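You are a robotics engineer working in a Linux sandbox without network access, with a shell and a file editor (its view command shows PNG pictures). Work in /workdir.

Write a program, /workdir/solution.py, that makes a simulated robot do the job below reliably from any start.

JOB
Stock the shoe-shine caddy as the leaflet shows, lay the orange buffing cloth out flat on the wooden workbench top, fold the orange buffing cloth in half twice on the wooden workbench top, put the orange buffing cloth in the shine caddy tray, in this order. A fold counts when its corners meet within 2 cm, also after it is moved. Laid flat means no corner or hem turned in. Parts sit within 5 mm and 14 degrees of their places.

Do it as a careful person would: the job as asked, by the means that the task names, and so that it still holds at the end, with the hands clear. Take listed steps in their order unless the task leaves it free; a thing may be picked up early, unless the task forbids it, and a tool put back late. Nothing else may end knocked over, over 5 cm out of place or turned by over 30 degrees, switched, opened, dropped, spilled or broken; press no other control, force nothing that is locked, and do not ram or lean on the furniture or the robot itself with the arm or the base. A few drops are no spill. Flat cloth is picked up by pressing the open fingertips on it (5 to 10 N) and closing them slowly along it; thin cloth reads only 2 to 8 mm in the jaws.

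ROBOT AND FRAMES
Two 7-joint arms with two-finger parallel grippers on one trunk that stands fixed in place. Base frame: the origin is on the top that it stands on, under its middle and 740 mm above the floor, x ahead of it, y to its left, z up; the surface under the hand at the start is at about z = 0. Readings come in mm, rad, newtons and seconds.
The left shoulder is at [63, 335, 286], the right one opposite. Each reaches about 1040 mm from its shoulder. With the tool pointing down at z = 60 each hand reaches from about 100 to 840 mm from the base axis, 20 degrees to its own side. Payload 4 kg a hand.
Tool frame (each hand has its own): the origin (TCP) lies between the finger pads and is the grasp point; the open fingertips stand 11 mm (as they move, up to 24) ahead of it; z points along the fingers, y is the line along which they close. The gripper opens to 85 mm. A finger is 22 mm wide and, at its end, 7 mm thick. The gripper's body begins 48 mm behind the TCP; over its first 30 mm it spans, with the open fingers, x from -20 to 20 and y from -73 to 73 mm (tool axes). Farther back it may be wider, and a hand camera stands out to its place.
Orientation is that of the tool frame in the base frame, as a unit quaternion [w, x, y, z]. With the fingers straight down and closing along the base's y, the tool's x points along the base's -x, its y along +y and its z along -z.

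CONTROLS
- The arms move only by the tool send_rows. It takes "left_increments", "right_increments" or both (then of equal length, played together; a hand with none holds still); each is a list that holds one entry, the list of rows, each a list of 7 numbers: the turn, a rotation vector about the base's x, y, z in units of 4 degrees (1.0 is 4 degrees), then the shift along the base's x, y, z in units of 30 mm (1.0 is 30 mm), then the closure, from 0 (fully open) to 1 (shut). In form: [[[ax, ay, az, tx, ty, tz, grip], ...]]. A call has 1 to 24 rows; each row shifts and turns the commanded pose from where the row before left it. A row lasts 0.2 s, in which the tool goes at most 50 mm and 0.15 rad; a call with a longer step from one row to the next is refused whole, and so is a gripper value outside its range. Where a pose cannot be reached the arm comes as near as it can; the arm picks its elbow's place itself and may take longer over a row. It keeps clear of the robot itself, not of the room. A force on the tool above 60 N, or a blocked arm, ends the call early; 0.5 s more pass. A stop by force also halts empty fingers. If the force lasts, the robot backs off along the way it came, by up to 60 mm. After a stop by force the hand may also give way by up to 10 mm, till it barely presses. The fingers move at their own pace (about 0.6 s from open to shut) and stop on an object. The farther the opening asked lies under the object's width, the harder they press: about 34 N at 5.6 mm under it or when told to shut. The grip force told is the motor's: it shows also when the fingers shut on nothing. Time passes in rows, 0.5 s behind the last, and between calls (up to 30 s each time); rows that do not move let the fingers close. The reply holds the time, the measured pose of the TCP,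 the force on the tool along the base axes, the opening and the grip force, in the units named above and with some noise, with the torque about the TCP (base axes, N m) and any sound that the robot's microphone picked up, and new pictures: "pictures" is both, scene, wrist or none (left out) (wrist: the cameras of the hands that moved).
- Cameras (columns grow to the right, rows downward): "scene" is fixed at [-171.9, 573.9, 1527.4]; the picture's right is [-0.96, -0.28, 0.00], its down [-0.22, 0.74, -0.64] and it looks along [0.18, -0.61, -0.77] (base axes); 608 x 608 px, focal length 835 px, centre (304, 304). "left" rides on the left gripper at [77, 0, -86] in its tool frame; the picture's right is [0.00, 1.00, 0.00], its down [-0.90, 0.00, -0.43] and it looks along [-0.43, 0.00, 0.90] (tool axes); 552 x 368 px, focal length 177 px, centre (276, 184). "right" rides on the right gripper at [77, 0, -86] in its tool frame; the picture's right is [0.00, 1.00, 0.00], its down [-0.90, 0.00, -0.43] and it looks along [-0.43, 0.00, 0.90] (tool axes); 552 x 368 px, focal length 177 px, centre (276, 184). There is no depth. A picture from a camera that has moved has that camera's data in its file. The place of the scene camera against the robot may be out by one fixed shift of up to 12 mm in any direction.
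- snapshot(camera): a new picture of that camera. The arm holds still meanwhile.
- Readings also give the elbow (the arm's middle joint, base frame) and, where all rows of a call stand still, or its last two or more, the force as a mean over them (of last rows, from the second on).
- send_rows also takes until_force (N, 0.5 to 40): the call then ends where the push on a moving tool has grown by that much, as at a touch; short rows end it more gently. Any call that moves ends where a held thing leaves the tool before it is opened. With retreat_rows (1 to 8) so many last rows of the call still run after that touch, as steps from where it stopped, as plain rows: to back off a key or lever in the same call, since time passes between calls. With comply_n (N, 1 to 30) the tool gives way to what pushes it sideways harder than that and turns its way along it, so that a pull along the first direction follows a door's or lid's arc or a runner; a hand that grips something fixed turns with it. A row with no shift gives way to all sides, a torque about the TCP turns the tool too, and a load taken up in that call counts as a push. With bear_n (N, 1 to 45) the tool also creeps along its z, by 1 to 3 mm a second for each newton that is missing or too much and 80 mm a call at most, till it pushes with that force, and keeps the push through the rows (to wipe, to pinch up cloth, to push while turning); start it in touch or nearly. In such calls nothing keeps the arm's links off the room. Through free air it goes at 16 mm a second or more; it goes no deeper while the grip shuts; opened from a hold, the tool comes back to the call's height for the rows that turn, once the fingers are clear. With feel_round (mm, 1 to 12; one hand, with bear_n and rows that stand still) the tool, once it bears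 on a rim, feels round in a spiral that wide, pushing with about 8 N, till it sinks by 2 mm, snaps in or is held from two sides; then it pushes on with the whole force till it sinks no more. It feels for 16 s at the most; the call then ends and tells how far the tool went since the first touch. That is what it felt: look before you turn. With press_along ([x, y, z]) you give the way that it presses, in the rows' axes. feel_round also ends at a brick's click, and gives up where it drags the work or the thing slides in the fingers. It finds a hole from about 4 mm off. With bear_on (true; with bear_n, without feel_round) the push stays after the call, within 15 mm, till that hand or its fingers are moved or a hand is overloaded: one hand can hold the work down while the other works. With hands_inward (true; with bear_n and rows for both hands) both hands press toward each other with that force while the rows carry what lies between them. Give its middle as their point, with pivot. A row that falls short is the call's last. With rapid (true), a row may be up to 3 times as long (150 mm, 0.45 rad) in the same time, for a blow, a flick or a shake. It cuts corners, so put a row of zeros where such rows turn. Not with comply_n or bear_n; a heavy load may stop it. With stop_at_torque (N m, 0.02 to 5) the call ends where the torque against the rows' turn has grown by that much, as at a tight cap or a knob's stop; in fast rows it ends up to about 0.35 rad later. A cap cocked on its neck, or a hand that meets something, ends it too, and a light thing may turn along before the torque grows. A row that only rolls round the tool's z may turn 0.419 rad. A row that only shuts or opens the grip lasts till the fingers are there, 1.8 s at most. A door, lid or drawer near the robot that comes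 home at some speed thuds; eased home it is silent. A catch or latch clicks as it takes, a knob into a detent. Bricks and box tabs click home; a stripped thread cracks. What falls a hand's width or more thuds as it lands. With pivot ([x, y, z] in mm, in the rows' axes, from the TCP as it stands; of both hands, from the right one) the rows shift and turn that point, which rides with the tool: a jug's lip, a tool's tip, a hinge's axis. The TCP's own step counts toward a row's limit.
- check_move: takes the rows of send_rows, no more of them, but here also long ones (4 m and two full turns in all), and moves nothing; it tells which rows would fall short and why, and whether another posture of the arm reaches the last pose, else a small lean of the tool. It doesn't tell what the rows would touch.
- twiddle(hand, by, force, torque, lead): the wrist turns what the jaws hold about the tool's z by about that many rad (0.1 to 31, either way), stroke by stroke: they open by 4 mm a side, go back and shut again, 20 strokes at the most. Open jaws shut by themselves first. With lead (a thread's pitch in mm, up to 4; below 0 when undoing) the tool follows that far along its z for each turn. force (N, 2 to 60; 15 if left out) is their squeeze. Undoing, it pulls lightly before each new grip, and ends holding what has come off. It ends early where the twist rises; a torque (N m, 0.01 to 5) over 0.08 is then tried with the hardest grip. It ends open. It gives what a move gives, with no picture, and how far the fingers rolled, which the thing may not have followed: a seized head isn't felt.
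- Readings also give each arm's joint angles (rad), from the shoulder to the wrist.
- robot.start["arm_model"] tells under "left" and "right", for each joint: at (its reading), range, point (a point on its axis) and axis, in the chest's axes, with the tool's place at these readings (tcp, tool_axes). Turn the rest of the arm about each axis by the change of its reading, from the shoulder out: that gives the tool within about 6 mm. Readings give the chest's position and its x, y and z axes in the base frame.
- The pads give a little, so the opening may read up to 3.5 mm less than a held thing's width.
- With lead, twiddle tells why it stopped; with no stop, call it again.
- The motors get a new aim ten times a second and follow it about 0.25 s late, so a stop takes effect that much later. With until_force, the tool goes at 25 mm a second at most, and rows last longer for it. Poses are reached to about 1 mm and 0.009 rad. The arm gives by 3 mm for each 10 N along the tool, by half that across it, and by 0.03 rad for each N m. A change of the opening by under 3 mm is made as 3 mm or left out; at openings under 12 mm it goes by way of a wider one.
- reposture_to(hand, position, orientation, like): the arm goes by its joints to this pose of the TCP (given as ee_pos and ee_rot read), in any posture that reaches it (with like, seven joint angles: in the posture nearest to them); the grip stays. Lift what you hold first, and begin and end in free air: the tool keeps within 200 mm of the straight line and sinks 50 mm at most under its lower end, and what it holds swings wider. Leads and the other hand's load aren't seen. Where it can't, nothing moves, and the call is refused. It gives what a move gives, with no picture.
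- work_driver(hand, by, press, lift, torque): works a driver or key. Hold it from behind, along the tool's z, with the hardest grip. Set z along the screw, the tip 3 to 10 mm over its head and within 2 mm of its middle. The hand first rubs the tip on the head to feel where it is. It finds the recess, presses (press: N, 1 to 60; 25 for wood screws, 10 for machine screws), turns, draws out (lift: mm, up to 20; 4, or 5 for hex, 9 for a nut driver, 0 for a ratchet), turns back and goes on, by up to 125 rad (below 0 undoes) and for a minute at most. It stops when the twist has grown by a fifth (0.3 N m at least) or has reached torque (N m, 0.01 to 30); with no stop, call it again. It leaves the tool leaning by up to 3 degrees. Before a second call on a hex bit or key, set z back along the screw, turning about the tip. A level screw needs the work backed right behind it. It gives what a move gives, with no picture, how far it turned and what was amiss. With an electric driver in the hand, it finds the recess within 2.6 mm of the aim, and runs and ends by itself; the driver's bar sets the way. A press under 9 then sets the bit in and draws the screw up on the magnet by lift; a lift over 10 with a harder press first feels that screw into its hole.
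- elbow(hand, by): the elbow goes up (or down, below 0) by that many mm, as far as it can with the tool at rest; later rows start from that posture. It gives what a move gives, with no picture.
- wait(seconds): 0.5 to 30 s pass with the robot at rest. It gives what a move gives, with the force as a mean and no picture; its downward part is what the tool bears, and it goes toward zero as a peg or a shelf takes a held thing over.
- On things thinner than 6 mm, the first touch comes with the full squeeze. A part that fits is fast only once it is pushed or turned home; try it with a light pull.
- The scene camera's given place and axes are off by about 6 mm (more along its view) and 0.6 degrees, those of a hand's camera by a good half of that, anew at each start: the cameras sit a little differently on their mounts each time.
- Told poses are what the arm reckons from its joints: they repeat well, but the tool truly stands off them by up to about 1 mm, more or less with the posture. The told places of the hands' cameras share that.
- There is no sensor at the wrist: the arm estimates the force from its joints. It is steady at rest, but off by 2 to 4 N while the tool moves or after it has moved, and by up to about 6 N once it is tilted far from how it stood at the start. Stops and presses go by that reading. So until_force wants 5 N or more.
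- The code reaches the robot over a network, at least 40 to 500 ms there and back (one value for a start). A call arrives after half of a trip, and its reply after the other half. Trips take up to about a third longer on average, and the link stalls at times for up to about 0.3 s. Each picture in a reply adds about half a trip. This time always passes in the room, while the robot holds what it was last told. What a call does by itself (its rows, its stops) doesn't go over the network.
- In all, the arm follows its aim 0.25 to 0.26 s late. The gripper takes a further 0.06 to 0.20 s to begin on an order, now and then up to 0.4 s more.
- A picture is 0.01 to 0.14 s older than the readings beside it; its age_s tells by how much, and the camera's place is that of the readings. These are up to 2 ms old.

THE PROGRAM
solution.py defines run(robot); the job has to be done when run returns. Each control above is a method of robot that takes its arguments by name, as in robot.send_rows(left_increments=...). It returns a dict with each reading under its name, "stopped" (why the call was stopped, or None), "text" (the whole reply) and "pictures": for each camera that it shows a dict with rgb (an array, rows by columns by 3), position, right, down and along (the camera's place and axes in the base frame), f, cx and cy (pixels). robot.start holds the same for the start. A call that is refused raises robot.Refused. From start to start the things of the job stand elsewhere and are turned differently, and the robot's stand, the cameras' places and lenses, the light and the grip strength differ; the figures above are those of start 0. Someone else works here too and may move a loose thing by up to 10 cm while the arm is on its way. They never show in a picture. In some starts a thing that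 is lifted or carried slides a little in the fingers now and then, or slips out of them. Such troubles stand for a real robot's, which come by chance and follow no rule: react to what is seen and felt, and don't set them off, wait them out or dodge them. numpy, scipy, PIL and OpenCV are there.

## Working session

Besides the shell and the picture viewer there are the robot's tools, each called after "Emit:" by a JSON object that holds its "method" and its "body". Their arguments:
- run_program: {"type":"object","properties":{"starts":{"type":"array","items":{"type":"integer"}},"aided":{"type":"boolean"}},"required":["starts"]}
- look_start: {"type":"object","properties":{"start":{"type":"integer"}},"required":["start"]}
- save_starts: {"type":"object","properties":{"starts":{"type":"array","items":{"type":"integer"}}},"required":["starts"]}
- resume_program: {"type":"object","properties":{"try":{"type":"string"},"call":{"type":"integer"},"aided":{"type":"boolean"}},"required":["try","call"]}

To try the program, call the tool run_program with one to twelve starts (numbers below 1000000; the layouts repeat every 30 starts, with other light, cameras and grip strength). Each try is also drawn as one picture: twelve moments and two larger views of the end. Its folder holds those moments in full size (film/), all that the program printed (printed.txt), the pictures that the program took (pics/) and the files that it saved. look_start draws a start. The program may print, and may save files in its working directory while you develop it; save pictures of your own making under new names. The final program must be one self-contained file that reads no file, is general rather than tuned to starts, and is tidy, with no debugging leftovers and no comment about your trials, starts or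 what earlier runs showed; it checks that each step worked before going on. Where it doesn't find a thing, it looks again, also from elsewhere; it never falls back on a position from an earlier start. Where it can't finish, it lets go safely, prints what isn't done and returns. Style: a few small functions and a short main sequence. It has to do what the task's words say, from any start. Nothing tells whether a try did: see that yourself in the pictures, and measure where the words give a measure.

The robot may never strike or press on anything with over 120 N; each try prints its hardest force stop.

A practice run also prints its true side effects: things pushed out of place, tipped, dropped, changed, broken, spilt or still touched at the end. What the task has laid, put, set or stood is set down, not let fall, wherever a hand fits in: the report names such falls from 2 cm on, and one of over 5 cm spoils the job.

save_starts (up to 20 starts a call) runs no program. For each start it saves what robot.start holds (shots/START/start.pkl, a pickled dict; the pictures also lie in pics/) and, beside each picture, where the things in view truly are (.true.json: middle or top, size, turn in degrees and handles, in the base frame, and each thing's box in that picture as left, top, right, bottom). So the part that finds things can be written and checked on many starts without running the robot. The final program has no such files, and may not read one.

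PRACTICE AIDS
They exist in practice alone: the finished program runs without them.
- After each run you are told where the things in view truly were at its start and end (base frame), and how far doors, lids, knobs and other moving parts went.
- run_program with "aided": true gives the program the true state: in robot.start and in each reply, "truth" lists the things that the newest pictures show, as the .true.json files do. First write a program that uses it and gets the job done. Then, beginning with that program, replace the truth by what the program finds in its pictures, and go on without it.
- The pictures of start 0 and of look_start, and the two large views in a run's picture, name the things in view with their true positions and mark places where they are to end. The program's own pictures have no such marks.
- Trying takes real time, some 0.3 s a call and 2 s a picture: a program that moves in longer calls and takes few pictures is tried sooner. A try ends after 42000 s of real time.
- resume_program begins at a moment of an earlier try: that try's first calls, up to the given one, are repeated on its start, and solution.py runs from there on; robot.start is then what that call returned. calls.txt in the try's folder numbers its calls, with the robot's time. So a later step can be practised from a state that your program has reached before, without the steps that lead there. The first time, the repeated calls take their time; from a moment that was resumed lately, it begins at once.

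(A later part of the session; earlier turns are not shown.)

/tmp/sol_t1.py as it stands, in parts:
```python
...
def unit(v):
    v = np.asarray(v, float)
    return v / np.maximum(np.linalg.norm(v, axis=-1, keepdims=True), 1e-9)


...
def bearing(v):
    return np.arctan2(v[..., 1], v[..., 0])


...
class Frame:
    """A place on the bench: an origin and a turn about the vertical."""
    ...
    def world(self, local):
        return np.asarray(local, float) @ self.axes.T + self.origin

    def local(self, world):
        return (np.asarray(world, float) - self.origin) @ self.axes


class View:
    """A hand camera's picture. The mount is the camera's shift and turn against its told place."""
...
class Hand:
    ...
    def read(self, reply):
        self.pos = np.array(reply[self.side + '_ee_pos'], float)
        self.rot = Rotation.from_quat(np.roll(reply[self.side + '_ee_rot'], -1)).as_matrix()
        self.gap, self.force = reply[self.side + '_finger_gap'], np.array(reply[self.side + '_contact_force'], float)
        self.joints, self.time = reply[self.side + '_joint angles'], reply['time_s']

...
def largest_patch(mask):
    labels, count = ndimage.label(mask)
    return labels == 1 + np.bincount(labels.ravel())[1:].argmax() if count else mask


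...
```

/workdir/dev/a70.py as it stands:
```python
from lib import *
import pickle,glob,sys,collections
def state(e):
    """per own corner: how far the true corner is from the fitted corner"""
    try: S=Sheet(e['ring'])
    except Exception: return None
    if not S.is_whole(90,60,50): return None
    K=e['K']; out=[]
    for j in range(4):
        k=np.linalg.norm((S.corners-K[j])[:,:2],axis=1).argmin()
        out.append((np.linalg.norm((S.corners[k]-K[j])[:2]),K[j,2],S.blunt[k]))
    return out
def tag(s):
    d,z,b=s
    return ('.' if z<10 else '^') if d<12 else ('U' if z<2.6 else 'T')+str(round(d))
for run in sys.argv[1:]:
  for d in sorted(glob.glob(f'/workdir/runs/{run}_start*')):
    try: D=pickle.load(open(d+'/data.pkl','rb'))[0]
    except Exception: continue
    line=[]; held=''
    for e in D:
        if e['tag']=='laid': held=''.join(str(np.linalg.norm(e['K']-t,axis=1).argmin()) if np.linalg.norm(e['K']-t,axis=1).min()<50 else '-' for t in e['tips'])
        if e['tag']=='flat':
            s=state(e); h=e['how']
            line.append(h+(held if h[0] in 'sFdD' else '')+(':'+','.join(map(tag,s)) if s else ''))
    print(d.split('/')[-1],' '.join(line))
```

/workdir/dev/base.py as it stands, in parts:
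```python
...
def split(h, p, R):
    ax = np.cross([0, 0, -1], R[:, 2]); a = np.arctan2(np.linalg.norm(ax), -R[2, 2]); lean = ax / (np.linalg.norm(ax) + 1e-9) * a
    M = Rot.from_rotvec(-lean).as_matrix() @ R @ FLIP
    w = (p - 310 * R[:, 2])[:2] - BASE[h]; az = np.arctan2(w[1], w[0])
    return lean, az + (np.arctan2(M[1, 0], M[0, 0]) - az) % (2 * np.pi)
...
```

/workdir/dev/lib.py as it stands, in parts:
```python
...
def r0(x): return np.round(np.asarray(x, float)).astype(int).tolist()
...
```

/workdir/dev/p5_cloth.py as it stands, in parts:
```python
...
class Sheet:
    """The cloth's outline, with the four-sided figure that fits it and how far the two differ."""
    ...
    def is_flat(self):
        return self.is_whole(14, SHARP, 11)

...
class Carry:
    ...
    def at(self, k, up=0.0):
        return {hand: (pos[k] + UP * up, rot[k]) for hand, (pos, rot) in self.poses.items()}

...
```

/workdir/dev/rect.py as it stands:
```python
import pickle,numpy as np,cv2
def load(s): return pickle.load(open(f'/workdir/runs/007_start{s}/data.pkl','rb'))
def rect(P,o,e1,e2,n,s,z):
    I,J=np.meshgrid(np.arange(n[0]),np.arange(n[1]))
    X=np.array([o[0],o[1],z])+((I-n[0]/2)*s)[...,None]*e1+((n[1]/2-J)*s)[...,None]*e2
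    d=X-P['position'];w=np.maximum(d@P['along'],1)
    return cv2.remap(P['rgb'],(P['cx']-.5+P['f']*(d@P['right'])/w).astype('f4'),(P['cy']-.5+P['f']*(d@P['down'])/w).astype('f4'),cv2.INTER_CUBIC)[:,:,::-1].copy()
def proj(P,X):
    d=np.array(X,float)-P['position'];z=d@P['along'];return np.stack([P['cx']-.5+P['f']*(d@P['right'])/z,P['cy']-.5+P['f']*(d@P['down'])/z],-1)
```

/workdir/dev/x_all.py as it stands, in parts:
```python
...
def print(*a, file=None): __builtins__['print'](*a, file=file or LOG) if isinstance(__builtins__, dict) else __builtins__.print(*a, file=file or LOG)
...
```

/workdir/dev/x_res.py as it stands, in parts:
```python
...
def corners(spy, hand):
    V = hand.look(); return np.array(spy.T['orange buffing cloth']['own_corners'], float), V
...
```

```bash
cd /workdir/dev; cat > a87.py <<'E'
from lib import *
rows=[]
G=np.stack(np.meshgrid(np.arange(-70,70),np.arange(-25,26),3,indexing='ij'),-1)[:,:,0]
for d in sorted(glob.glob('/workdir/runs/070_start*')):
    n=int(d.split('start')[-1]); D,mount,wood,cad=pickle.load(open(d+'/data.pkl','rb'))
    for e in D:
        if e['tag']!='corner': continue
        S=Sheet(e['ring']); k=e['k']; corner=S.corners[k]; out=unit(corner-S.middle); F=Frame(*corner[:2],bearing(out)); K=F.local(e['K']); j=np.linalg.norm(K[:,:2],axis=1).argmin()
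        view=View(*e['views'][0],mount); L=F.local(S.ring); high=(L[:,0]-np.maximum(abs(L[:,1])-25,0)).max()
        t=view.at((view.tones-wood)*view.free[...,None],F.world(G)); o=t@[1,-.3,0,0]
        m=largest_patch(o>.4*np.median(o[:20])); low=G[m][:,0].max()
        m2=largest_patch((o>.4*np.median(o[:20]))&(t[...,2]>np.median(t[:20,:,2])-.55)); low2=G[m2][:,0].max()
        z=.65*low-.5*high; dd=np.linalg.norm(K[j,:2])
        if S.share>.83 and (dd>=13 and (z>9 or K[j,2]>12) or dd<13 and abs(z-K[j,2])>4 or abs(low-low2)>3): print(n,round(e['t']),'d',r0(dd),'z',r0(K[j,2]),'est',r0(z),r0(.65*low2-.5*high),'low',low,'width',m[low+70-12].sum(),'blunt',r0(S.blunt[k]),round(S.share,2))
        if dd<13 and z>11: rows.append(m[low+70-12].sum())
print(np.percentile(rows,[10,50,90,100]))
E
python3 a87.py; cat > a88.py <<'E'
from lib import *
exec(open('a70.py').read().split('for run in')[0])
for d in sorted(glob.glob('/workdir/runs/070_start*')):
    for e in pickle.load(open(d+'/data.pkl','rb'))[0]:
        if e['tag']=='flat':
            s=state(e)
            if s and max(x[0] for x in s)<13:
                S=Sheet(e['ring'])
                if not S.is_flat() or e['open']<.965: print(d[-2:],e['how'],e['open'],round(S.share,2),r0(S.lacking),r0(S.blunt),r0(S.ragged),S.is_flat())
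E
python3 a88.py
```

```text
13 683 d 14 z 15 est 9 9 low 7 width 18 blunt 10 0.96
13 1063 d 4 z 10 est 11 9 low 15 width 13 blunt 4 0.98
13 1280 d 31 z 1 est 16 16 low 30 width 28 blunt 3 0.9
13 1323 d 41 z 9 est 10 10 low 20 width 17 blunt 0 0.87
13 1456 d 3 z 1 est 10 10 low 6 width 22 blunt 12 0.97
14 491 d 25 z 1 est 10 10 low 15 width 29 blunt 2 0.84
14 503 d 44 z 1 est 14 14 low 13 width 33 blunt 11 0.84
14 636 d 21 z 1 est 13 13 low 10 width 29 blunt 16 0.89
14 786 d 5 z 1 est 7 7 low 2 width 26 blunt 12 0.9
14 992 d 40 z 1 est 15 15 low 17 width 19 blunt 9 0.92
14 1054 d 36 z 1 est 10 10 low 12 width 39 blunt 4 0.91
15 1080 d 1 z 1 est 11 11 low 11 width 19 blunt 8 0.9
15 1105 d 40 z 1 est 10 10 low -1 width 36 blunt 23 0.9
15 1405 d 27 z 14 est 9 9 low 13 width 16 blunt 7 0.88
15 1415 d 5 z 1 est 6 6 low 6 width 23 blunt 4 0.88
15 1441 d 29 z 15 est 6 6 low 9 width 27 blunt 9 0.88
15 1555 d 26 z 13 est 9 9 low 16 width 23 blunt 2 0.86
15 1584 d 30 z 14 est 5 5 low 5 width 28 blunt 11 0.86
2 894 d 28 z 1 est 13 13 low 6 width 38 blunt 19 0.96
2 906 d 17 z 17 est 14 14 low 10 width 19 blunt 15 0.96
2 1158 d 4 z 16 est 12 12 low 18 width 13 blunt 2 0.97
2 1686 d 19 z 18 est 11 11 low 9 width 22 blunt 10 0.97
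3 395 d 36 z 1 est 11 11 low 9 width 24 blunt 10 0.84
3 823 d 11 z 22 est 48 23 low 69 width 29 blunt 6 0.97
3 1263 d 31 z 1 est 49 24 low 69 width 51 blunt 10 0.86
3 1539 d 3 z 9 est 14 14 low 15 width 19 blunt 10 0.93
4 913 d 16 z 27 est 23 23 low 30 width 18 blunt 10 0.93
5 1405 d 44 z 3 est 14 14 low 17 width 8 blunt 7 0.92
5 1414 d 14 z 12 est 10 10 low 7 width 18 blunt 12 0.92
6 1300 d 38 z 6 est 12 12 low 27 width 10 blunt 5 0.92
[12. 16. 20. 29.]
t1 u2 0.97 0.96 [3, 0, 10, 14] [4, 4, 4, 2] [2, 2, 9, 7] False
t1 n3 0.93 0.91 [1, 1, 21, 23] [7, 5, 6, 8] [3, 4, 6, 8] False
t1 t 0.96 0.94 [0, 4, 22, 9] [6, 5, 4, 3] [4, 2, 5, 3] False
t1 s 0.98 0.96 [4, 15, 3, 2] [9, 2, 4, 5] [6, 3, 3, 6] False
13 s 0.98 0.97 [3, 8, 5, 1] [7, 12, 6, 9] [9, 7, 7, 7] False
13 u1u2 0.98 0.96 [5, 9, 5, 3] [7, 7, 5, 11] [5, 4, 7, 8] False
14 s 0.98 0.96 [2, 0, 6, 14] [8, 4, 4, 3] [5, 3, 4, 5] False
t2 n0u1 0.94 0.93 [20, 13, -1, 9] [4, 10, 9, 5] [8, 8, 6, 4] False
t2 u1 0.94 0.94 [16, 11, -2, 9] [4, 10, 8, 5] [7, 8, 5, 2] False
t2 u2u1 0.97 0.97 [5, 4, 6, 4] [1, 5, 9, 10] [3, 5, 7, 7] False
t3 s 0.97 0.96 [16, 0, -1, 8] [1, 6, 7, 13] [4, 4, 9, 9] False
t3 u1 0.99 0.97 [6, 9, 2, 1] [11, 2, 4, 7] [7, 3, 4, 7] False
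t3 t 0.99 0.97 [8, 2, 1, 6] [2, 5, 6, 10] [3, 3, 7, 6] False
t4 u0w1 0.95 0.94 [4, 0, 15, 18] [3, 7, 4, 3] [4, 7, 7, 6] False
t4 u0u1 0.96 0.96 [5, 2, 11, 8] [1, 6, 2, 3] [4, 4, 4, 6] True
t4 s 0.99 0.96 [17, 5, -5, 6] [2, 2, 7, 6] [3, 5, 4, 4] False
t5 n3 0.97 0.96 [3, 9, 9, 4] [3, 6, 11, 5] [4, 8, 10, 2] False
t5 s 0.95 0.93 [0, 6, 14, 18] [5, 3, 7, 7] [6, 4, 7, 11] False
t5 t 0.96 0.95 [10, 8, 8, 5] [4, 7, 4, 2] [4, 4, 2, 5] True
t6 n3 0.96 0.95 [5, 9, 6, 5] [8, 2, 2, 10] [7, 2, 8, 9] False
t6 n1 0.96 0.95 [11, 10, 4, 2] [6, 11, 4, 6] [7, 8, 4, 4] False
```

```bash
cd /workdir; ls dev; wc -l dev/p*
```

```text
a41.py
a42.py
a57.py
a58.py
a59.py
a60.py
a61.py
a62.py
a63.py
a64.py
a70.py
a71.py
a72.py
a73.py
a74.py
a75.py
a76.py
a77.py
a80.py
a81.py
a82.py
a83.py
a84.py
a85.py
a86.py
a87.py
a88.py
a_corner.py
a_peek.py
a_tips.py
a_tips2.py
a_tips3.py
base.py
chain.py
chain2.py
clean060.py
e1.py
e2.py
e3.py
e4.py
e5.py
e6.py
e7.py
e70.py
e8.py
e9.py
ed.py
emb.py
ex.sh
folds.py
free.py
fs.py
grid.py
kin.py
last.sh
lib.py
lint.py
m2d.py
maps.py
mk.sh
mka.sh
mkc.sh
mkf.sh
mkr.sh
mks.sh
mock.py
mont.py
montage.py
mounts.pkl
old058
old060
old068
old_p1.py
old_p2k.py
old_p5.py
old_p5b.py
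old_p5c.py
old_p5d.py
old_p5e.py
old_p5f.py
old_p5g.py
old_p5h.py
old_p5i.py
old_p5j.py
old_p5k.py
old_try49.py
old_try53.py
p0_head.py
p1_view.py
p2_arm.py
p3_find.py
p4_stock.py
p4b_leaflet.py
p5_cloth.py
p6_main.py
pics.py
rect.py
res.sh
rr.py
s1.py
sees.py
seq.py
seq2.py
show.sh
summ.py
t_all.py
t_cal.py
t_close.py
t_col.py
t_el.py
t_exp.py
t_f.py
t_find.py
t_fold.py
t_held.py
t_held2.py
t_held3.py
t_held4.py
t_ik.py
t_lane.py
t_leaf.py
t_m.py
t_m2.py
t_map.py
t_mask.py
t_mast.py
t_mock.py
t_pick.py
t_plan.py
t_plan2.py
t_post.py
t_prof.py
t_rec.py
t_res.py
t_res2.py
t_st.py
t_stock.py
t_why.py
tops.py
tp.py
tt.py
tt2.py
ug.py
un.py
us.py
uz.py
v42.py
x_all.py
x_cloth.py
x_emb.py
x_exp.py
x_flat.py
x_fold.py
x_leaf.py
x_note.py
x_pin.py
x_res.py
x_run.py
x_s0.py
x_spy.py
x_stock.py
x_truth.py
x_try.py
x_try_crease.py
x_try_whole.py
    18 dev/p0_head.py
   177 dev/p1_view.py
   302 dev/p2_arm.py
   352 dev/p3_find.py
   232 dev/p4_stock.py
    59 dev/p4b_leaflet.py
   775 dev/p5_cloth.py
    45 dev/p6_main.py
    13 dev/pics.py
  1973 total
```

```bash
cd /workdir; cat dev/p5_cloth* | head -420
```

```text
# ---------------------------------------------------------------- seeing the cloth

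SHORT, LONG = 294.0, 315.0
CLOTH = (SHORT * LONG) ** 0.5
SHARP = 9.5  # a corner of which more than this is missing from the outline is turned in
RAISED = 14.0  # a corner that stands higher than this is curled
PATIENCE = 7000  # seconds after which no new try at the cloth is begun
FOUR_LAYERS = 3.6  # the shut fingers read more than this on four layers, and less on three


def cloth_outline(view, bench):
    """The largest orange patch on the bench or in the tray, as evenly spaced points that run anticlockwise round it."""
    image = ((view.tones - bench.wood) @ np.float32([1, 0.6, 0, 0])) * view.free
    for z in (3, 24):
        orange = cv2.GaussianBlur(view.at(image, PLAN.points + UP * (z - 3)), (0, 0), 0.6) * bench.top
        mask = largest_patch(ndimage.binary_opening(orange > 0.3, iterations=6))
        if mask.sum() * PLAN.cell ** 2 < 0.05 * CLOTH ** 2:
            return None
        if not in_caddy(bench.caddy, PLAN.points[mask].mean(0)):
            break
    mask = largest_patch(ndimage.binary_opening(orange > (0.42 + z / 150) * np.median(orange[mask]), iterations=2))
    contour = max(cv2.findContours(mask.astype(np.uint8), cv2.RETR_EXTERNAL, cv2.CHAIN_APPROX_NONE)[0], key=len)
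    ring = PLAN.place(ndimage.gaussian_filter1d(contour[:, 0].astype(float), 1.0, axis=0, mode='wrap'))
    run = np.r_[0, np.cumsum(np.linalg.norm(np.roll(ring, -1, 0) - ring, axis=1))]
    even = np.arange(0, run[-1], 2.0)
    ring = np.stack([np.interp(even, run[:-1], ring[:, k], period=run[-1]) for k in range(3)], 1)
    return ring if area_of(ring) > 0 else ring[::-1]


def area_of(ring):
    return np.cross(ring, np.roll(ring, -1, 0))[:, 2].sum() / 2


def tips_of(ring):
    """The outline's points that stick out: the index of each, its inward bearing and its odds of being a corner."""
    def opening(near, far):
        ahead, behind = np.roll(ring, -far, 0) - np.roll(ring, -near, 0), np.roll(ring, far, 0) - np.roll(ring, near, 0)
        return np.arctan2(np.cross(ahead, behind)[:, 2], dot(ahead, behind)) % (2 * np.pi), ahead

    sharp, (wide, ahead) = opening(0, 12)[0], opening(4, 16)
    odds = 2.5 - 1.6 * np.maximum(sharp, 1.6) + 0.3 * np.exp(-((wide - np.pi / 2) / 0.4) ** 2)
    picks = np.flatnonzero((sharp == ndimage.minimum_filter1d(sharp, 21, mode='wrap')) & (sharp < max(2.6, sharp.min() + 0.1)))
    return [(k, bearing(ahead[k]) + wide[k] / 2, odds[k]) for k in picks]


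def hem_odds(ring, first, last):
    """The log odds that two tips are the corners of one hem: best if they are sharp and a long straight edge joins them."""
    edge = min((np.roll(ring, -i, 0)[:(j - i) % len(ring) + 1] for i, j in permutations((first[0], last[0]))), key=len)
    length, bent = np.linalg.norm(edge[-1] - edge[0]), np.ptp(edge @ np.cross(UP, unit(edge[-1] - edge[0])))
    return first[2] + last[2] + min(length, 290) / 80 - max(length - LONG - 3, 0) / 10 - 0.9 * np.log(bent + 3) - 9 * (length < 160)


def side_of(ring, a, b, reach):
    """The straight line, as a point and a direction, that the outline follows from near a to near b."""
    way = unit(b - a)
    share, off = (ring - a) @ way / np.linalg.norm(b - a), (ring - a) @ np.cross(UP, way)
    near = ring[(abs(off) < reach) & (abs(share - 0.5) < 0.42)]
    if len(near) < 15:
        return a, way
    return near.mean(0), np.linalg.svd(near - near.mean(0), full_matrices=False)[2][0]


class Sheet:
    """The cloth's outline, with the four-sided figure that fits it and how far the two differ."""

    def __init__(self, ring):
        corners = np.array([at_height(p, 3) for p in cv2.boxPoints(cv2.minAreaRect(ring[:, :2].astype(np.float32)))])
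        corners = corners if area_of(corners) > 0 else corners[::-1]
        for reach in (30, 14, 8):
            sides = [side_of(ring, corners[k - 1], corners[k], reach) for k in range(4)]
            corners = np.array([p + d * np.cross(q - p, e)[2] / (np.cross(d, e)[2] + 1e-9)
                                for (p, d), (q, e) in zip(sides, sides[1:] + sides[:1])])
        edges = np.roll(corners, -1, 0) - corners
        self.ring, self.corners, self.middle = ring, corners, ring.mean(0)
        self.share, self.sides = area_of(ring) / CLOTH ** 2, np.linalg.norm(edges, axis=1)
        self.blunt = np.linalg.norm(ring - corners[:, None], axis=-1).min(1)
        off = abs(np.cross(unit(edges), ring[:, None] - corners)[..., 2])
        self.ragged = np.array([off[off.argmin(1) == k, k].max(initial=0) for k in range(4)])
        self.lacking = self.short_of([SHORT, LONG])
        self.flaws = self.lacking + 2 * np.maximum(self.ragged - 7, 0)

    def short_of(self, size):
        return min((np.tile(pair, 2) - self.sides for pair in permutations(size)), key=np.linalg.norm)

    def fits(self, size, under, over, blunt, ragged):
        """Whether the outline is a rectangle of that size, within these limits."""
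        lacking = self.short_of(size)
        return -over < lacking.min() and lacking.max() < under and self.blunt.max() < blunt and self.ragged.max() < ragged

    def is_whole(self, lacking, blunt, ragged):
        return self.fits([SHORT, LONG], lacking, 25, blunt, ragged)

    def is_spread(self):
        return self.is_whole(80, 48, 45)

    def is_flat(self):
        return self.is_whole(14, SHARP, 11)

    def side(self, k):
        return self.corners[[k, (k + 1) % 4]]

    def axis(self, way, diagonal=False):
        """The back and the front end of the middle line or diagonal that reaches farthest that way."""
        ends = self.corners if diagonal else (self.corners + np.roll(self.corners, 1, 0)) / 2
        return max(((ends[k - 2], ends[k]) for k in range(4)), key=lambda pair: (pair[1] - pair[0]) @ way)

    def misfit(self, middle, way, diagonal):
        """How far the cloth is from lying there with such an axis."""
        back, front = self.axis(way, diagonal)
        return np.linalg.norm((self.middle - middle)[:2]) + 100 * np.linalg.norm(unit(front - back) - way)

    def length(self, way):
        return np.linalg.norm(np.subtract(*self.axis(way)))


def look_down(hands, bench, point, height):
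    """Takes a picture with the right hand's camera that high over the point."""
    left, right = hands
    turns = np.arange(-2, 3) * np.pi / 4
    rot = turn(LEANS)[:, None] @ pointing(bearing(right.shoulder - point) + turns)
    pos = at_height(point, height) - rot @ [162 - height / 4, 0, -86]
    merit = np.minimum(right.room(pos, rot, OPEN, bench.solids + [left.at_rest()]), 20) * 3
    best = np.unravel_index((merit - 100 * abs(rot[..., 2, 0]) - 20 * abs(rot[..., 2, 1]) - 4 * abs(turns)).argmax(), merit.shape)
    take_places(hands, {right: (pos[best], rot[best])})
    return right.look()


def find_cloth(hands, bench, guess, height=525):
    """Looks down on the cloth from over its middle."""
    others = [bench.middle + bench.frame.axes @ [u, v, 0] for u, v in ((0, 0), (0, -200), (300, -200))]
    for _ in range(6):
        ring = cloth_outline(look_down(hands, bench, guess, height), bench)
        if ring is not None and np.linalg.norm((ring.mean(0) - guess)[:2]) < 70:
            return Sheet(ring)
        if ring is None and not others:
            break
        guess = others.pop(0) if ring is None else ring.mean(0)
    raise Unfinished('the cloth is not to be seen')


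def measure_brink(hands, bench):
    """Gives the left hand a resting place well away from the brink, and measures the bench's edge there from close by."""
    left, brink = hands[0], bench.brink
    rests = [(at_height(left.shoulder + 320 * heading(angle), 430), pointing(angle + 2.17)) for angle in np.radians([-90, -60, -30])]
    left.rest = max(rests, key=lambda rest: 20 * min(left.room(*rest, OPEN, bench.solids), 10) + min(
        np.linalg.norm((rest[0] - place)[:2]) for place in (brink.origin, bench.middle)))
    view, edge = look_down(hands, bench, brink.world([-40, 0, 0]), 420), line([0, -80, 0], [0, 80, 0], 40)
    (by,), _ = fit_edges(lambda x: [view.drawn(placed(edge, brink.axes, brink.world([x[0], 0, 0])))], [0], [20], [view.edges], (9, 4, 2))
    note('brink', bench.caddy.local(brink.world([by, 0, 0])), _)
    bench.brink = Frame(*brink.world([by, 0, 0])[:2], brink.yaw)


# ---------------------------------------------------------------- carrying the cloth

class Pinch:
    """A place to pinch: the point where the ridge comes to stand, its bearing and the opening to start from.

    Slant is the angle between the ridge and the cloth's trail when it is laid; leeway lists other turns that will do.
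    With a sweep, one finger stays put and the other comes to it in that direction.
    """

    def __init__(self, point, ridge, gap, slant=np.pi / 2, leeway=(), sweep=0 * UP, level=0):
        self.point, self.ridge, self.gap = at_height(point, level + 1), ridge, gap
        self.slant, self.turns, self.sweep = slant, np.r_[0, leeway], sweep

    def moved(self, old, new):
        """The same pinch once the cloth has gone from one frame to another."""
        return Pinch(new.world(old.local(self.point)), self.ridge + new.yaw - old.yaw, self.gap, self.slant, self.turns[1:])


class Carry:
    """A way to move the cloth: each hand's poses, from over its pinch, through the pinch, along its track."""

    def __init__(self, merit, *holds):
        self.merit, self.gap = merit, holds[0][1].gap
        self.poses = {hand: (pos, rot) for hand, _, pos, rot in holds}
        self.still = {hand: np.sign(rot[1, :, 1] @ pinch.sweep) for hand, pinch, _, rot in holds}
        self.lane, self.size, self.taut, self.pressed = None, None, False, False

    def at(self, k, up=0.0):
        return {hand: (pos[k] + UP * up, rot[k]) for hand, (pos, rot) in self.poses.items()}

    def rest(self, first):
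        return [self.at(k) for k in range(first, len(next(iter(self.poses.values()))[0]))]

    def span(self, k):
        (a, _), (b, _) = self.poses.values()
        return np.linalg.norm(a[k] - b[k])

    def widen(self, by, first):
        (a, _), (b, _) = self.poses.values()
        step = unit((a - b)[first:] * [1, 1, 0]) * by / 2
        a[first:] += step
        b[first:] -= step


def pinch_poses(hand, pinch, solids):
    """The poses in which the fingertips can stand on the cloth: their yaws, places, axes and merits."""
    turns, halves, pitches = np.array(list(product(pinch.turns, (0, np.pi), np.linspace(-0.6, 0.6, 7)))).T
    yaws = pinch.ridge + turns + halves
    rot = pointing(yaws, pitches)
    pos = pinch.point - pinch.gap / 2 * pinch.sweep - tip_ahead(pinch.gap) * rot[..., 2] + times(11 * abs(np.sin(pitches)) + 1, UP)
    room = np.min([hand.room(pos + UP * up, rot, pinch.gap, solids) for up in (0, 80)], axis=0)
    merit = np.minimum(room, 25) - 50 * abs(pitches) - 25 * abs(turns)
    return [values[room > 6] for values in (yaws, pos, rot, merit)]


def holds_for(hand, pinch, track, solids, other=None):
    """A hand's best ways to pinch and then to follow a track (points, and the cloth's turns and leans there).

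    On a track with leans the hand moves as one with the cloth. On others it leans to gain room, also from the other
    hand, whose pinch and track are then given.
    """
    firm = len(track) > 2
    points, others = (np.r_[[at_height(job[0].point, HOVER)], job[1][0]] for job in ((pinch, track), other or (pinch, track)))
    yaws, pos, rot, merit = pinch_poses(hand, pinch, solids + [hand_over(other[0].point)] if other and not firm else solids)
    if not len(yaws):
        return pos, rot, merit
    wanted = pointing(yaws[:, None] + np.r_[0, track[1]])
    _, rots, room = hand.eased(points, wanted, solids + [hand_over(others[:, None, None])] if other else solids, tip_ahead(0), 20)
    if firm:
        rots[:, 1:] = wanted[:, 1:] = turn(track[2]) @ turn(times(track[1], UP)) @ rot[:, None]
        room = hand.room(points - tip_ahead(0) * rots[..., 2], rots, 20, solids)
    leaning, room = arccos(dot(rots[..., 2], wanted[..., 2])), room.min(1)
    pos, rot = np.insert(points - tip_ahead(0) * rots[..., 2], 1, pos, axis=1), np.insert(rots, 1, rot, axis=1)
    swivel, twist = abs(np.diff(hand.posture(pos, rot)[1][..., [4, 6]], axis=1)).T
    merit = merit + np.minimum(room, 25) - 20 * (leaning.mean(1) + leaning[:, -1]) - 6 * firm * swivel.sum(0)
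    merit = np.where((room > 5) & (twist.max(0) < np.pi), merit, -np.inf)
    best = [k for k in np.argsort(-merit) if merit[k] > -np.inf and (firm or merit[k] == merit[yaws == yaws[k]].max())]
    return pos[best], rot[best], merit[best]


def hand_over(point):
    return Solid(point + UP * 230, [60, 0, 170])


def carries_for(hands, pinches, tracks, solids):
    """The ways in which one hand for each pinch can take it along its track."""
    jobs, found, gap = list(zip(pinches, tracks)), [], pinches[0].gap
    if len(jobs) == 1:
        return [Carry(merit, (hand, pinches[0], pos, rot)) for hand in hands for pos, rot, merit in zip(
            *holds_for(hand, *jobs[0], solids + [other.at_rest() for other in hands if other is not hand]))]
    for first, second in (hands, hands[::-1]):
        if unit(first.shoulder - second.shoulder) @ unit(tracks[0][0][-1] - tracks[1][0][-1]) < -0.3:
            continue
        a = holds_for(first, *jobs[0], solids, jobs[1])
        b = holds_for(second, *jobs[1], solids, jobs[0]) if len(a[2]) else a
        if len(b[2]):
            room = apart(first.balls(a[0][:, None], a[1][:, None], gap), second.balls(b[0], b[1], gap)).min(-1)
            merit = a[2][:, None] + b[2] + 0.6 * np.minimum(room, 70)
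            i, j = np.unravel_index(np.where(room > 15, merit, -np.inf).argmax(), merit.shape)
            if room[i, j] > 15:
                found.append(Carry(merit[i, j], (first, pinches[0], a[0][i], a[1][i]), (second, pinches[1], b[0][j], b[1][j])))
    return found


def touches_for(hands, pinches, solids):
    return carries_for(hands, pinches, [(pinch.point[None] + 60 * UP, [0]) for pinch in pinches], solids)


def lanes_on(bench, ahead, turns, shifts=(0, -50, 50)):
    """Places to lay cloth, as (merit, frame): it is drawn in along the frame's x and its held edge ends at the origin."""
    return [(-abs(by) / 5, Frame(*(bench.middle + ahead * heading(yaw) + by * bench.frame.axes[:, 1])[:2], yaw))
            for yaw in bench.frame.yaw + np.radians(turns) for by in shifts]


def trailing(hang, drop, roll=0.0):
    """The way that lays hanging cloth out flat, as rows of place along the lane, height and roll of the hands.

    The hem touches down at a glancing angle. Rolling the fingers back keeps the lower layers from landing short.
    """
    return np.array([[-hang - 90, hang + 14, roll], [-0.95 * hang - 15, 0.92 * hang - 6, roll], [-0.5 * hang - 15, 0.45 * hang, roll],
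                     [-25, 28, roll], [0, drop, roll]])


def tracks_to(lane, pinches, laying):
    """How the pinches, the left one first, lift the cloth and lay it in the lane; and how far it swings."""
    leans = times(np.r_[0, 0, laying[0, 2] / 2, laying[:, 2]], lane.axes[:, 1])
    laying, left, right = lane.world(laying[:, [0, 2, 1]] * [1, 0, 1]), pinches[0].point, pinches[-1].point
    middle, over, high = at_height((left + right) / 2, 0), at_height(laying[0], 0), UP * (laying[0, 2] + 10)
    centres = np.r_[[middle + 40 * UP, middle + high, (middle + over) / 2 + high], laying]
    shares, tracks = np.interp(np.arange(len(centres)), [1, 3], [0, 1]), []
    swung = wrapped(lane.yaw + np.pi / 2 - bearing(left - right)) if len(pinches) == 2 else 0
    for side, pinch in zip((1, -1), pinches):
        turned = swung + wrapped(lane.yaw + np.pi + side * pinch.slant - pinch.ridge - swung)
        across = np.linalg.norm(left - right) * heading(lane.yaw + np.pi / 2 + (shares - 1) * swung)
        tracks.append((centres + side * across / 2, shares * turned, leans)[:2 + leans.any()])
    return tracks, swung


def carries_to(lanes, hands, pinches, laying, bench):
    """The ways to lay the cloth in these lanes. Of two pinches, the first ends on the left."""
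    found = []
    for merit, lane in lanes if all(bench.brink.local(pinch.point)[0] < -30 for pinch in pinches) else []:
        tracks, swung = tracks_to(lane, pinches, laying)
        for carry in carries_for(hands, pinches, tracks, bench.solids) if abs(swung) < (1.2 if laying[0, 2] else 2.2) else []:
            carry.merit, carry.lane = carry.merit + merit - 8 * abs(tracks[0][1][-1]), lane
            found.append(carry)
    return found


def get_ready(hands, carries):
    """Takes the hands over the pinches of the best carry that the arms can follow, and returns it."""
    for carry in sorted(carries, key=lambda carry: -carry.merit)[:8]:
        if take_places(hands, carry.at(0)) and can_move(*carry.rest(1)):
            return carry
    return None


def holds_cloth(hand):
    return hand.opening == 0 and 0.6 < hand.gap < 25


def press_on(carry, force=8):
    """Sets the fingertips on the cloth. Returns whether they got there."""
    for hand in carry.poses:
        hand.opening = carry.gap
    return move(carry.at(1, up=80), carry.at(1, up=25), carry.at(1, up=10), carry.at(1, up=4)) and grip(list(carry.poses), carry.gap, rows=4, bear_n=force)


def stroke(carry, opening, force, roll=0 * UP, onward=0 * UP, outward=0):
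    """Opens or shuts fingers that press on the cloth.

    Meanwhile a hand may roll about the fingertip that stays put, or two hands may go onward and away from each other.
    """
    paths, gaps, middle = {}, {}, np.mean([hand.pos for hand in carry.poses], axis=0)
    for hand, still in carry.still.items():
        shares = np.linspace(0, 1, int(abs(opening - hand.opening) / 6) + 2)[1:]
        gaps[hand] = hand.opening + shares * (opening - hand.opening)
        aside = times(shares, still * (hand.opening - opening) / 2 * hand.rot[:, 1] + onward + outward * unit(at_height(hand.pos - middle, 0)))
        ahead = times(np.maximum(tip_ahead(hand.opening) - tip_ahead(gaps[hand]), 0), hand.rot[:, 2])
        pivot = hand.pos + hand.rot @ [0, -still * hand.opening / 2, tip_ahead(hand.opening)]
        paths[hand] = [(pivot + by @ (pos - pivot), by @ hand.rot) for pos, by in zip(hand.pos + aside + ahead, turn(times(shares, roll)))]
    return send(paths, gaps, bear_n=force)


def lift_off(hands):
    """Lifts fingertips that have stroked the cloth apart. They come back a little, since stretched cloth clings to them."""
    shift(hands, 7 * UP, step=4)
    middle, opening, shares = np.mean([hand.pos for hand in hands], axis=0), hands[0].opening, np.linspace(0.2, 1, 5)
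    gaps = np.maximum(opening - 22 * shares, min(opening, 34))
    send({hand: [(hand.pos + UP * (5 * share + tip_ahead(gap) - tip_ahead(opening)) + 14 * share * (not opening) * unit(middle - hand.pos),
                  hand.rot) for share, gap in zip(shares, gaps)] for hand in hands}, {hand: gaps for hand in hands})
    shift(hands, 24 * UP, step=8)


def pinch_up(carry):
    """Presses the open fingertips on the cloth, shuts them and lifts a little. Returns whether each hand has a fold of it.

    At the two ends of a hem the hands close in meanwhile, or they would draw the cloth from under each other.
    """
    inward = 17 * (carry.taut and carry.span(1) > 228)
    if press_on(carry):
        stroke(carry, 0, 8, outward=-inward)
        shift(carry.poses, UP * 15, step=10)
    if carry.taut:
        carry.widen(-2 * inward, 2)
        carry.widen(min(230 - carry.span(5), 0), 3)
    note('carry', carry)
    return all(holds_cloth(hand) and hand.gap > 1.4 for hand in carry.poses)


def tauten(carry):
    """Draws the hands apart till the cloth between them is straight, and widens the rest of the carry to match."""
    a, b = carry.poses
    way, before, slack = unit((a.pos - b.pos) * [1, 1, 0]), a.force - b.force, 300 - carry.span(5)
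    move({a: (a.pos + way * slack / 2, a.rot), b: (b.pos - way * slack / 2, b.rot)}, step=2.5, until_force=7)
    pull = max(0.0, (before - a.force + b.force) @ way / 2)
    carry.widen((a.pos - b.pos) @ way - carry.span(5) - 0.6 * pull, 5)


def stroke_open(carry):
    """Presses the pinches down and opens them outward, which smooths their ridges. Returns whether that was done."""
    hands, (onward, outward) = list(carry.poses), (20, 17) if carry.taut else (0, 0)
    return (move(carry.at(-1, up=-6)) and grip(hands, 0, rows=4, bear_n=6)
            and stroke(carry, carry.gap + 8, 6, onward=onward * carry.lane.axes[:, 0], outward=outward))


def lay_down(carry):
    """Pinches the cloth, lifts it, lets it come to rest, lays it and lets go. Returns whether it stayed in hand."""
    hands = list(carry.poses)
    done = pinch_up(carry) and move(*carry.rest(2)[:4], step=28)
    for hand in hands * done:
        hand.raise_elbow()
    if done and carry.taut:
        tauten(carry)
    done = done and move(*[carry.at(5)] * 6)
    note('hang', carry)
    done = done and move(*carry.rest(6), step=16)
    if not done and any(holds_cloth(hand) and hand.pos[2] > 70 for hand in hands):
        move(*carry.rest(2)[-2:], step=24)
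    note('laid', carry)
    if done and carry.pressed and stroke_open(carry):
        lift_off(hands)
    else:
        grip(hands, 36, 3)
        shift(hands, UP * 36, step=12)
    note('open', carry)
    return done


# ---------------------------------------------------------------- spreading, folding and putting away

def corner_pinches(sheet, pair, flip, deeper):
    """Pinches on two tips of the outline, first the one that is to end on the left."""
    a, b = (Pinch(sheet.ring[k] + (28 + deeper) * heading(inward), inward, 48 + 1.5 * deeper, np.pi / 4 + flip * np.pi / 2, (-0.5, 0.5))
            for k, inward, _ in pair)
    return (b, a) if (np.cross(a.point - b.point, heading(a.ridge) + heading(b.ridge))[2] > 0) == flip else (a, b)


def spreads(hands, bench, sheet, held, deeper, keep=False, flip=False):
    """The ways to hang the cloth up by two likely corners and lay it out, perhaps flipped.

    Corners that are turned in are left to hang, since a pinch would crease them for good; so are those last held, unless
    they are to be kept. If the best two are out of reach, places are preferred that bring them within it.
    """
    def worth(pair):
        again, sound = (sum(is_near(sheet.ring[tip[0]], points) for tip in pair) for points in (held, sheet.corners[sheet.blunt < SHARP]))
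```

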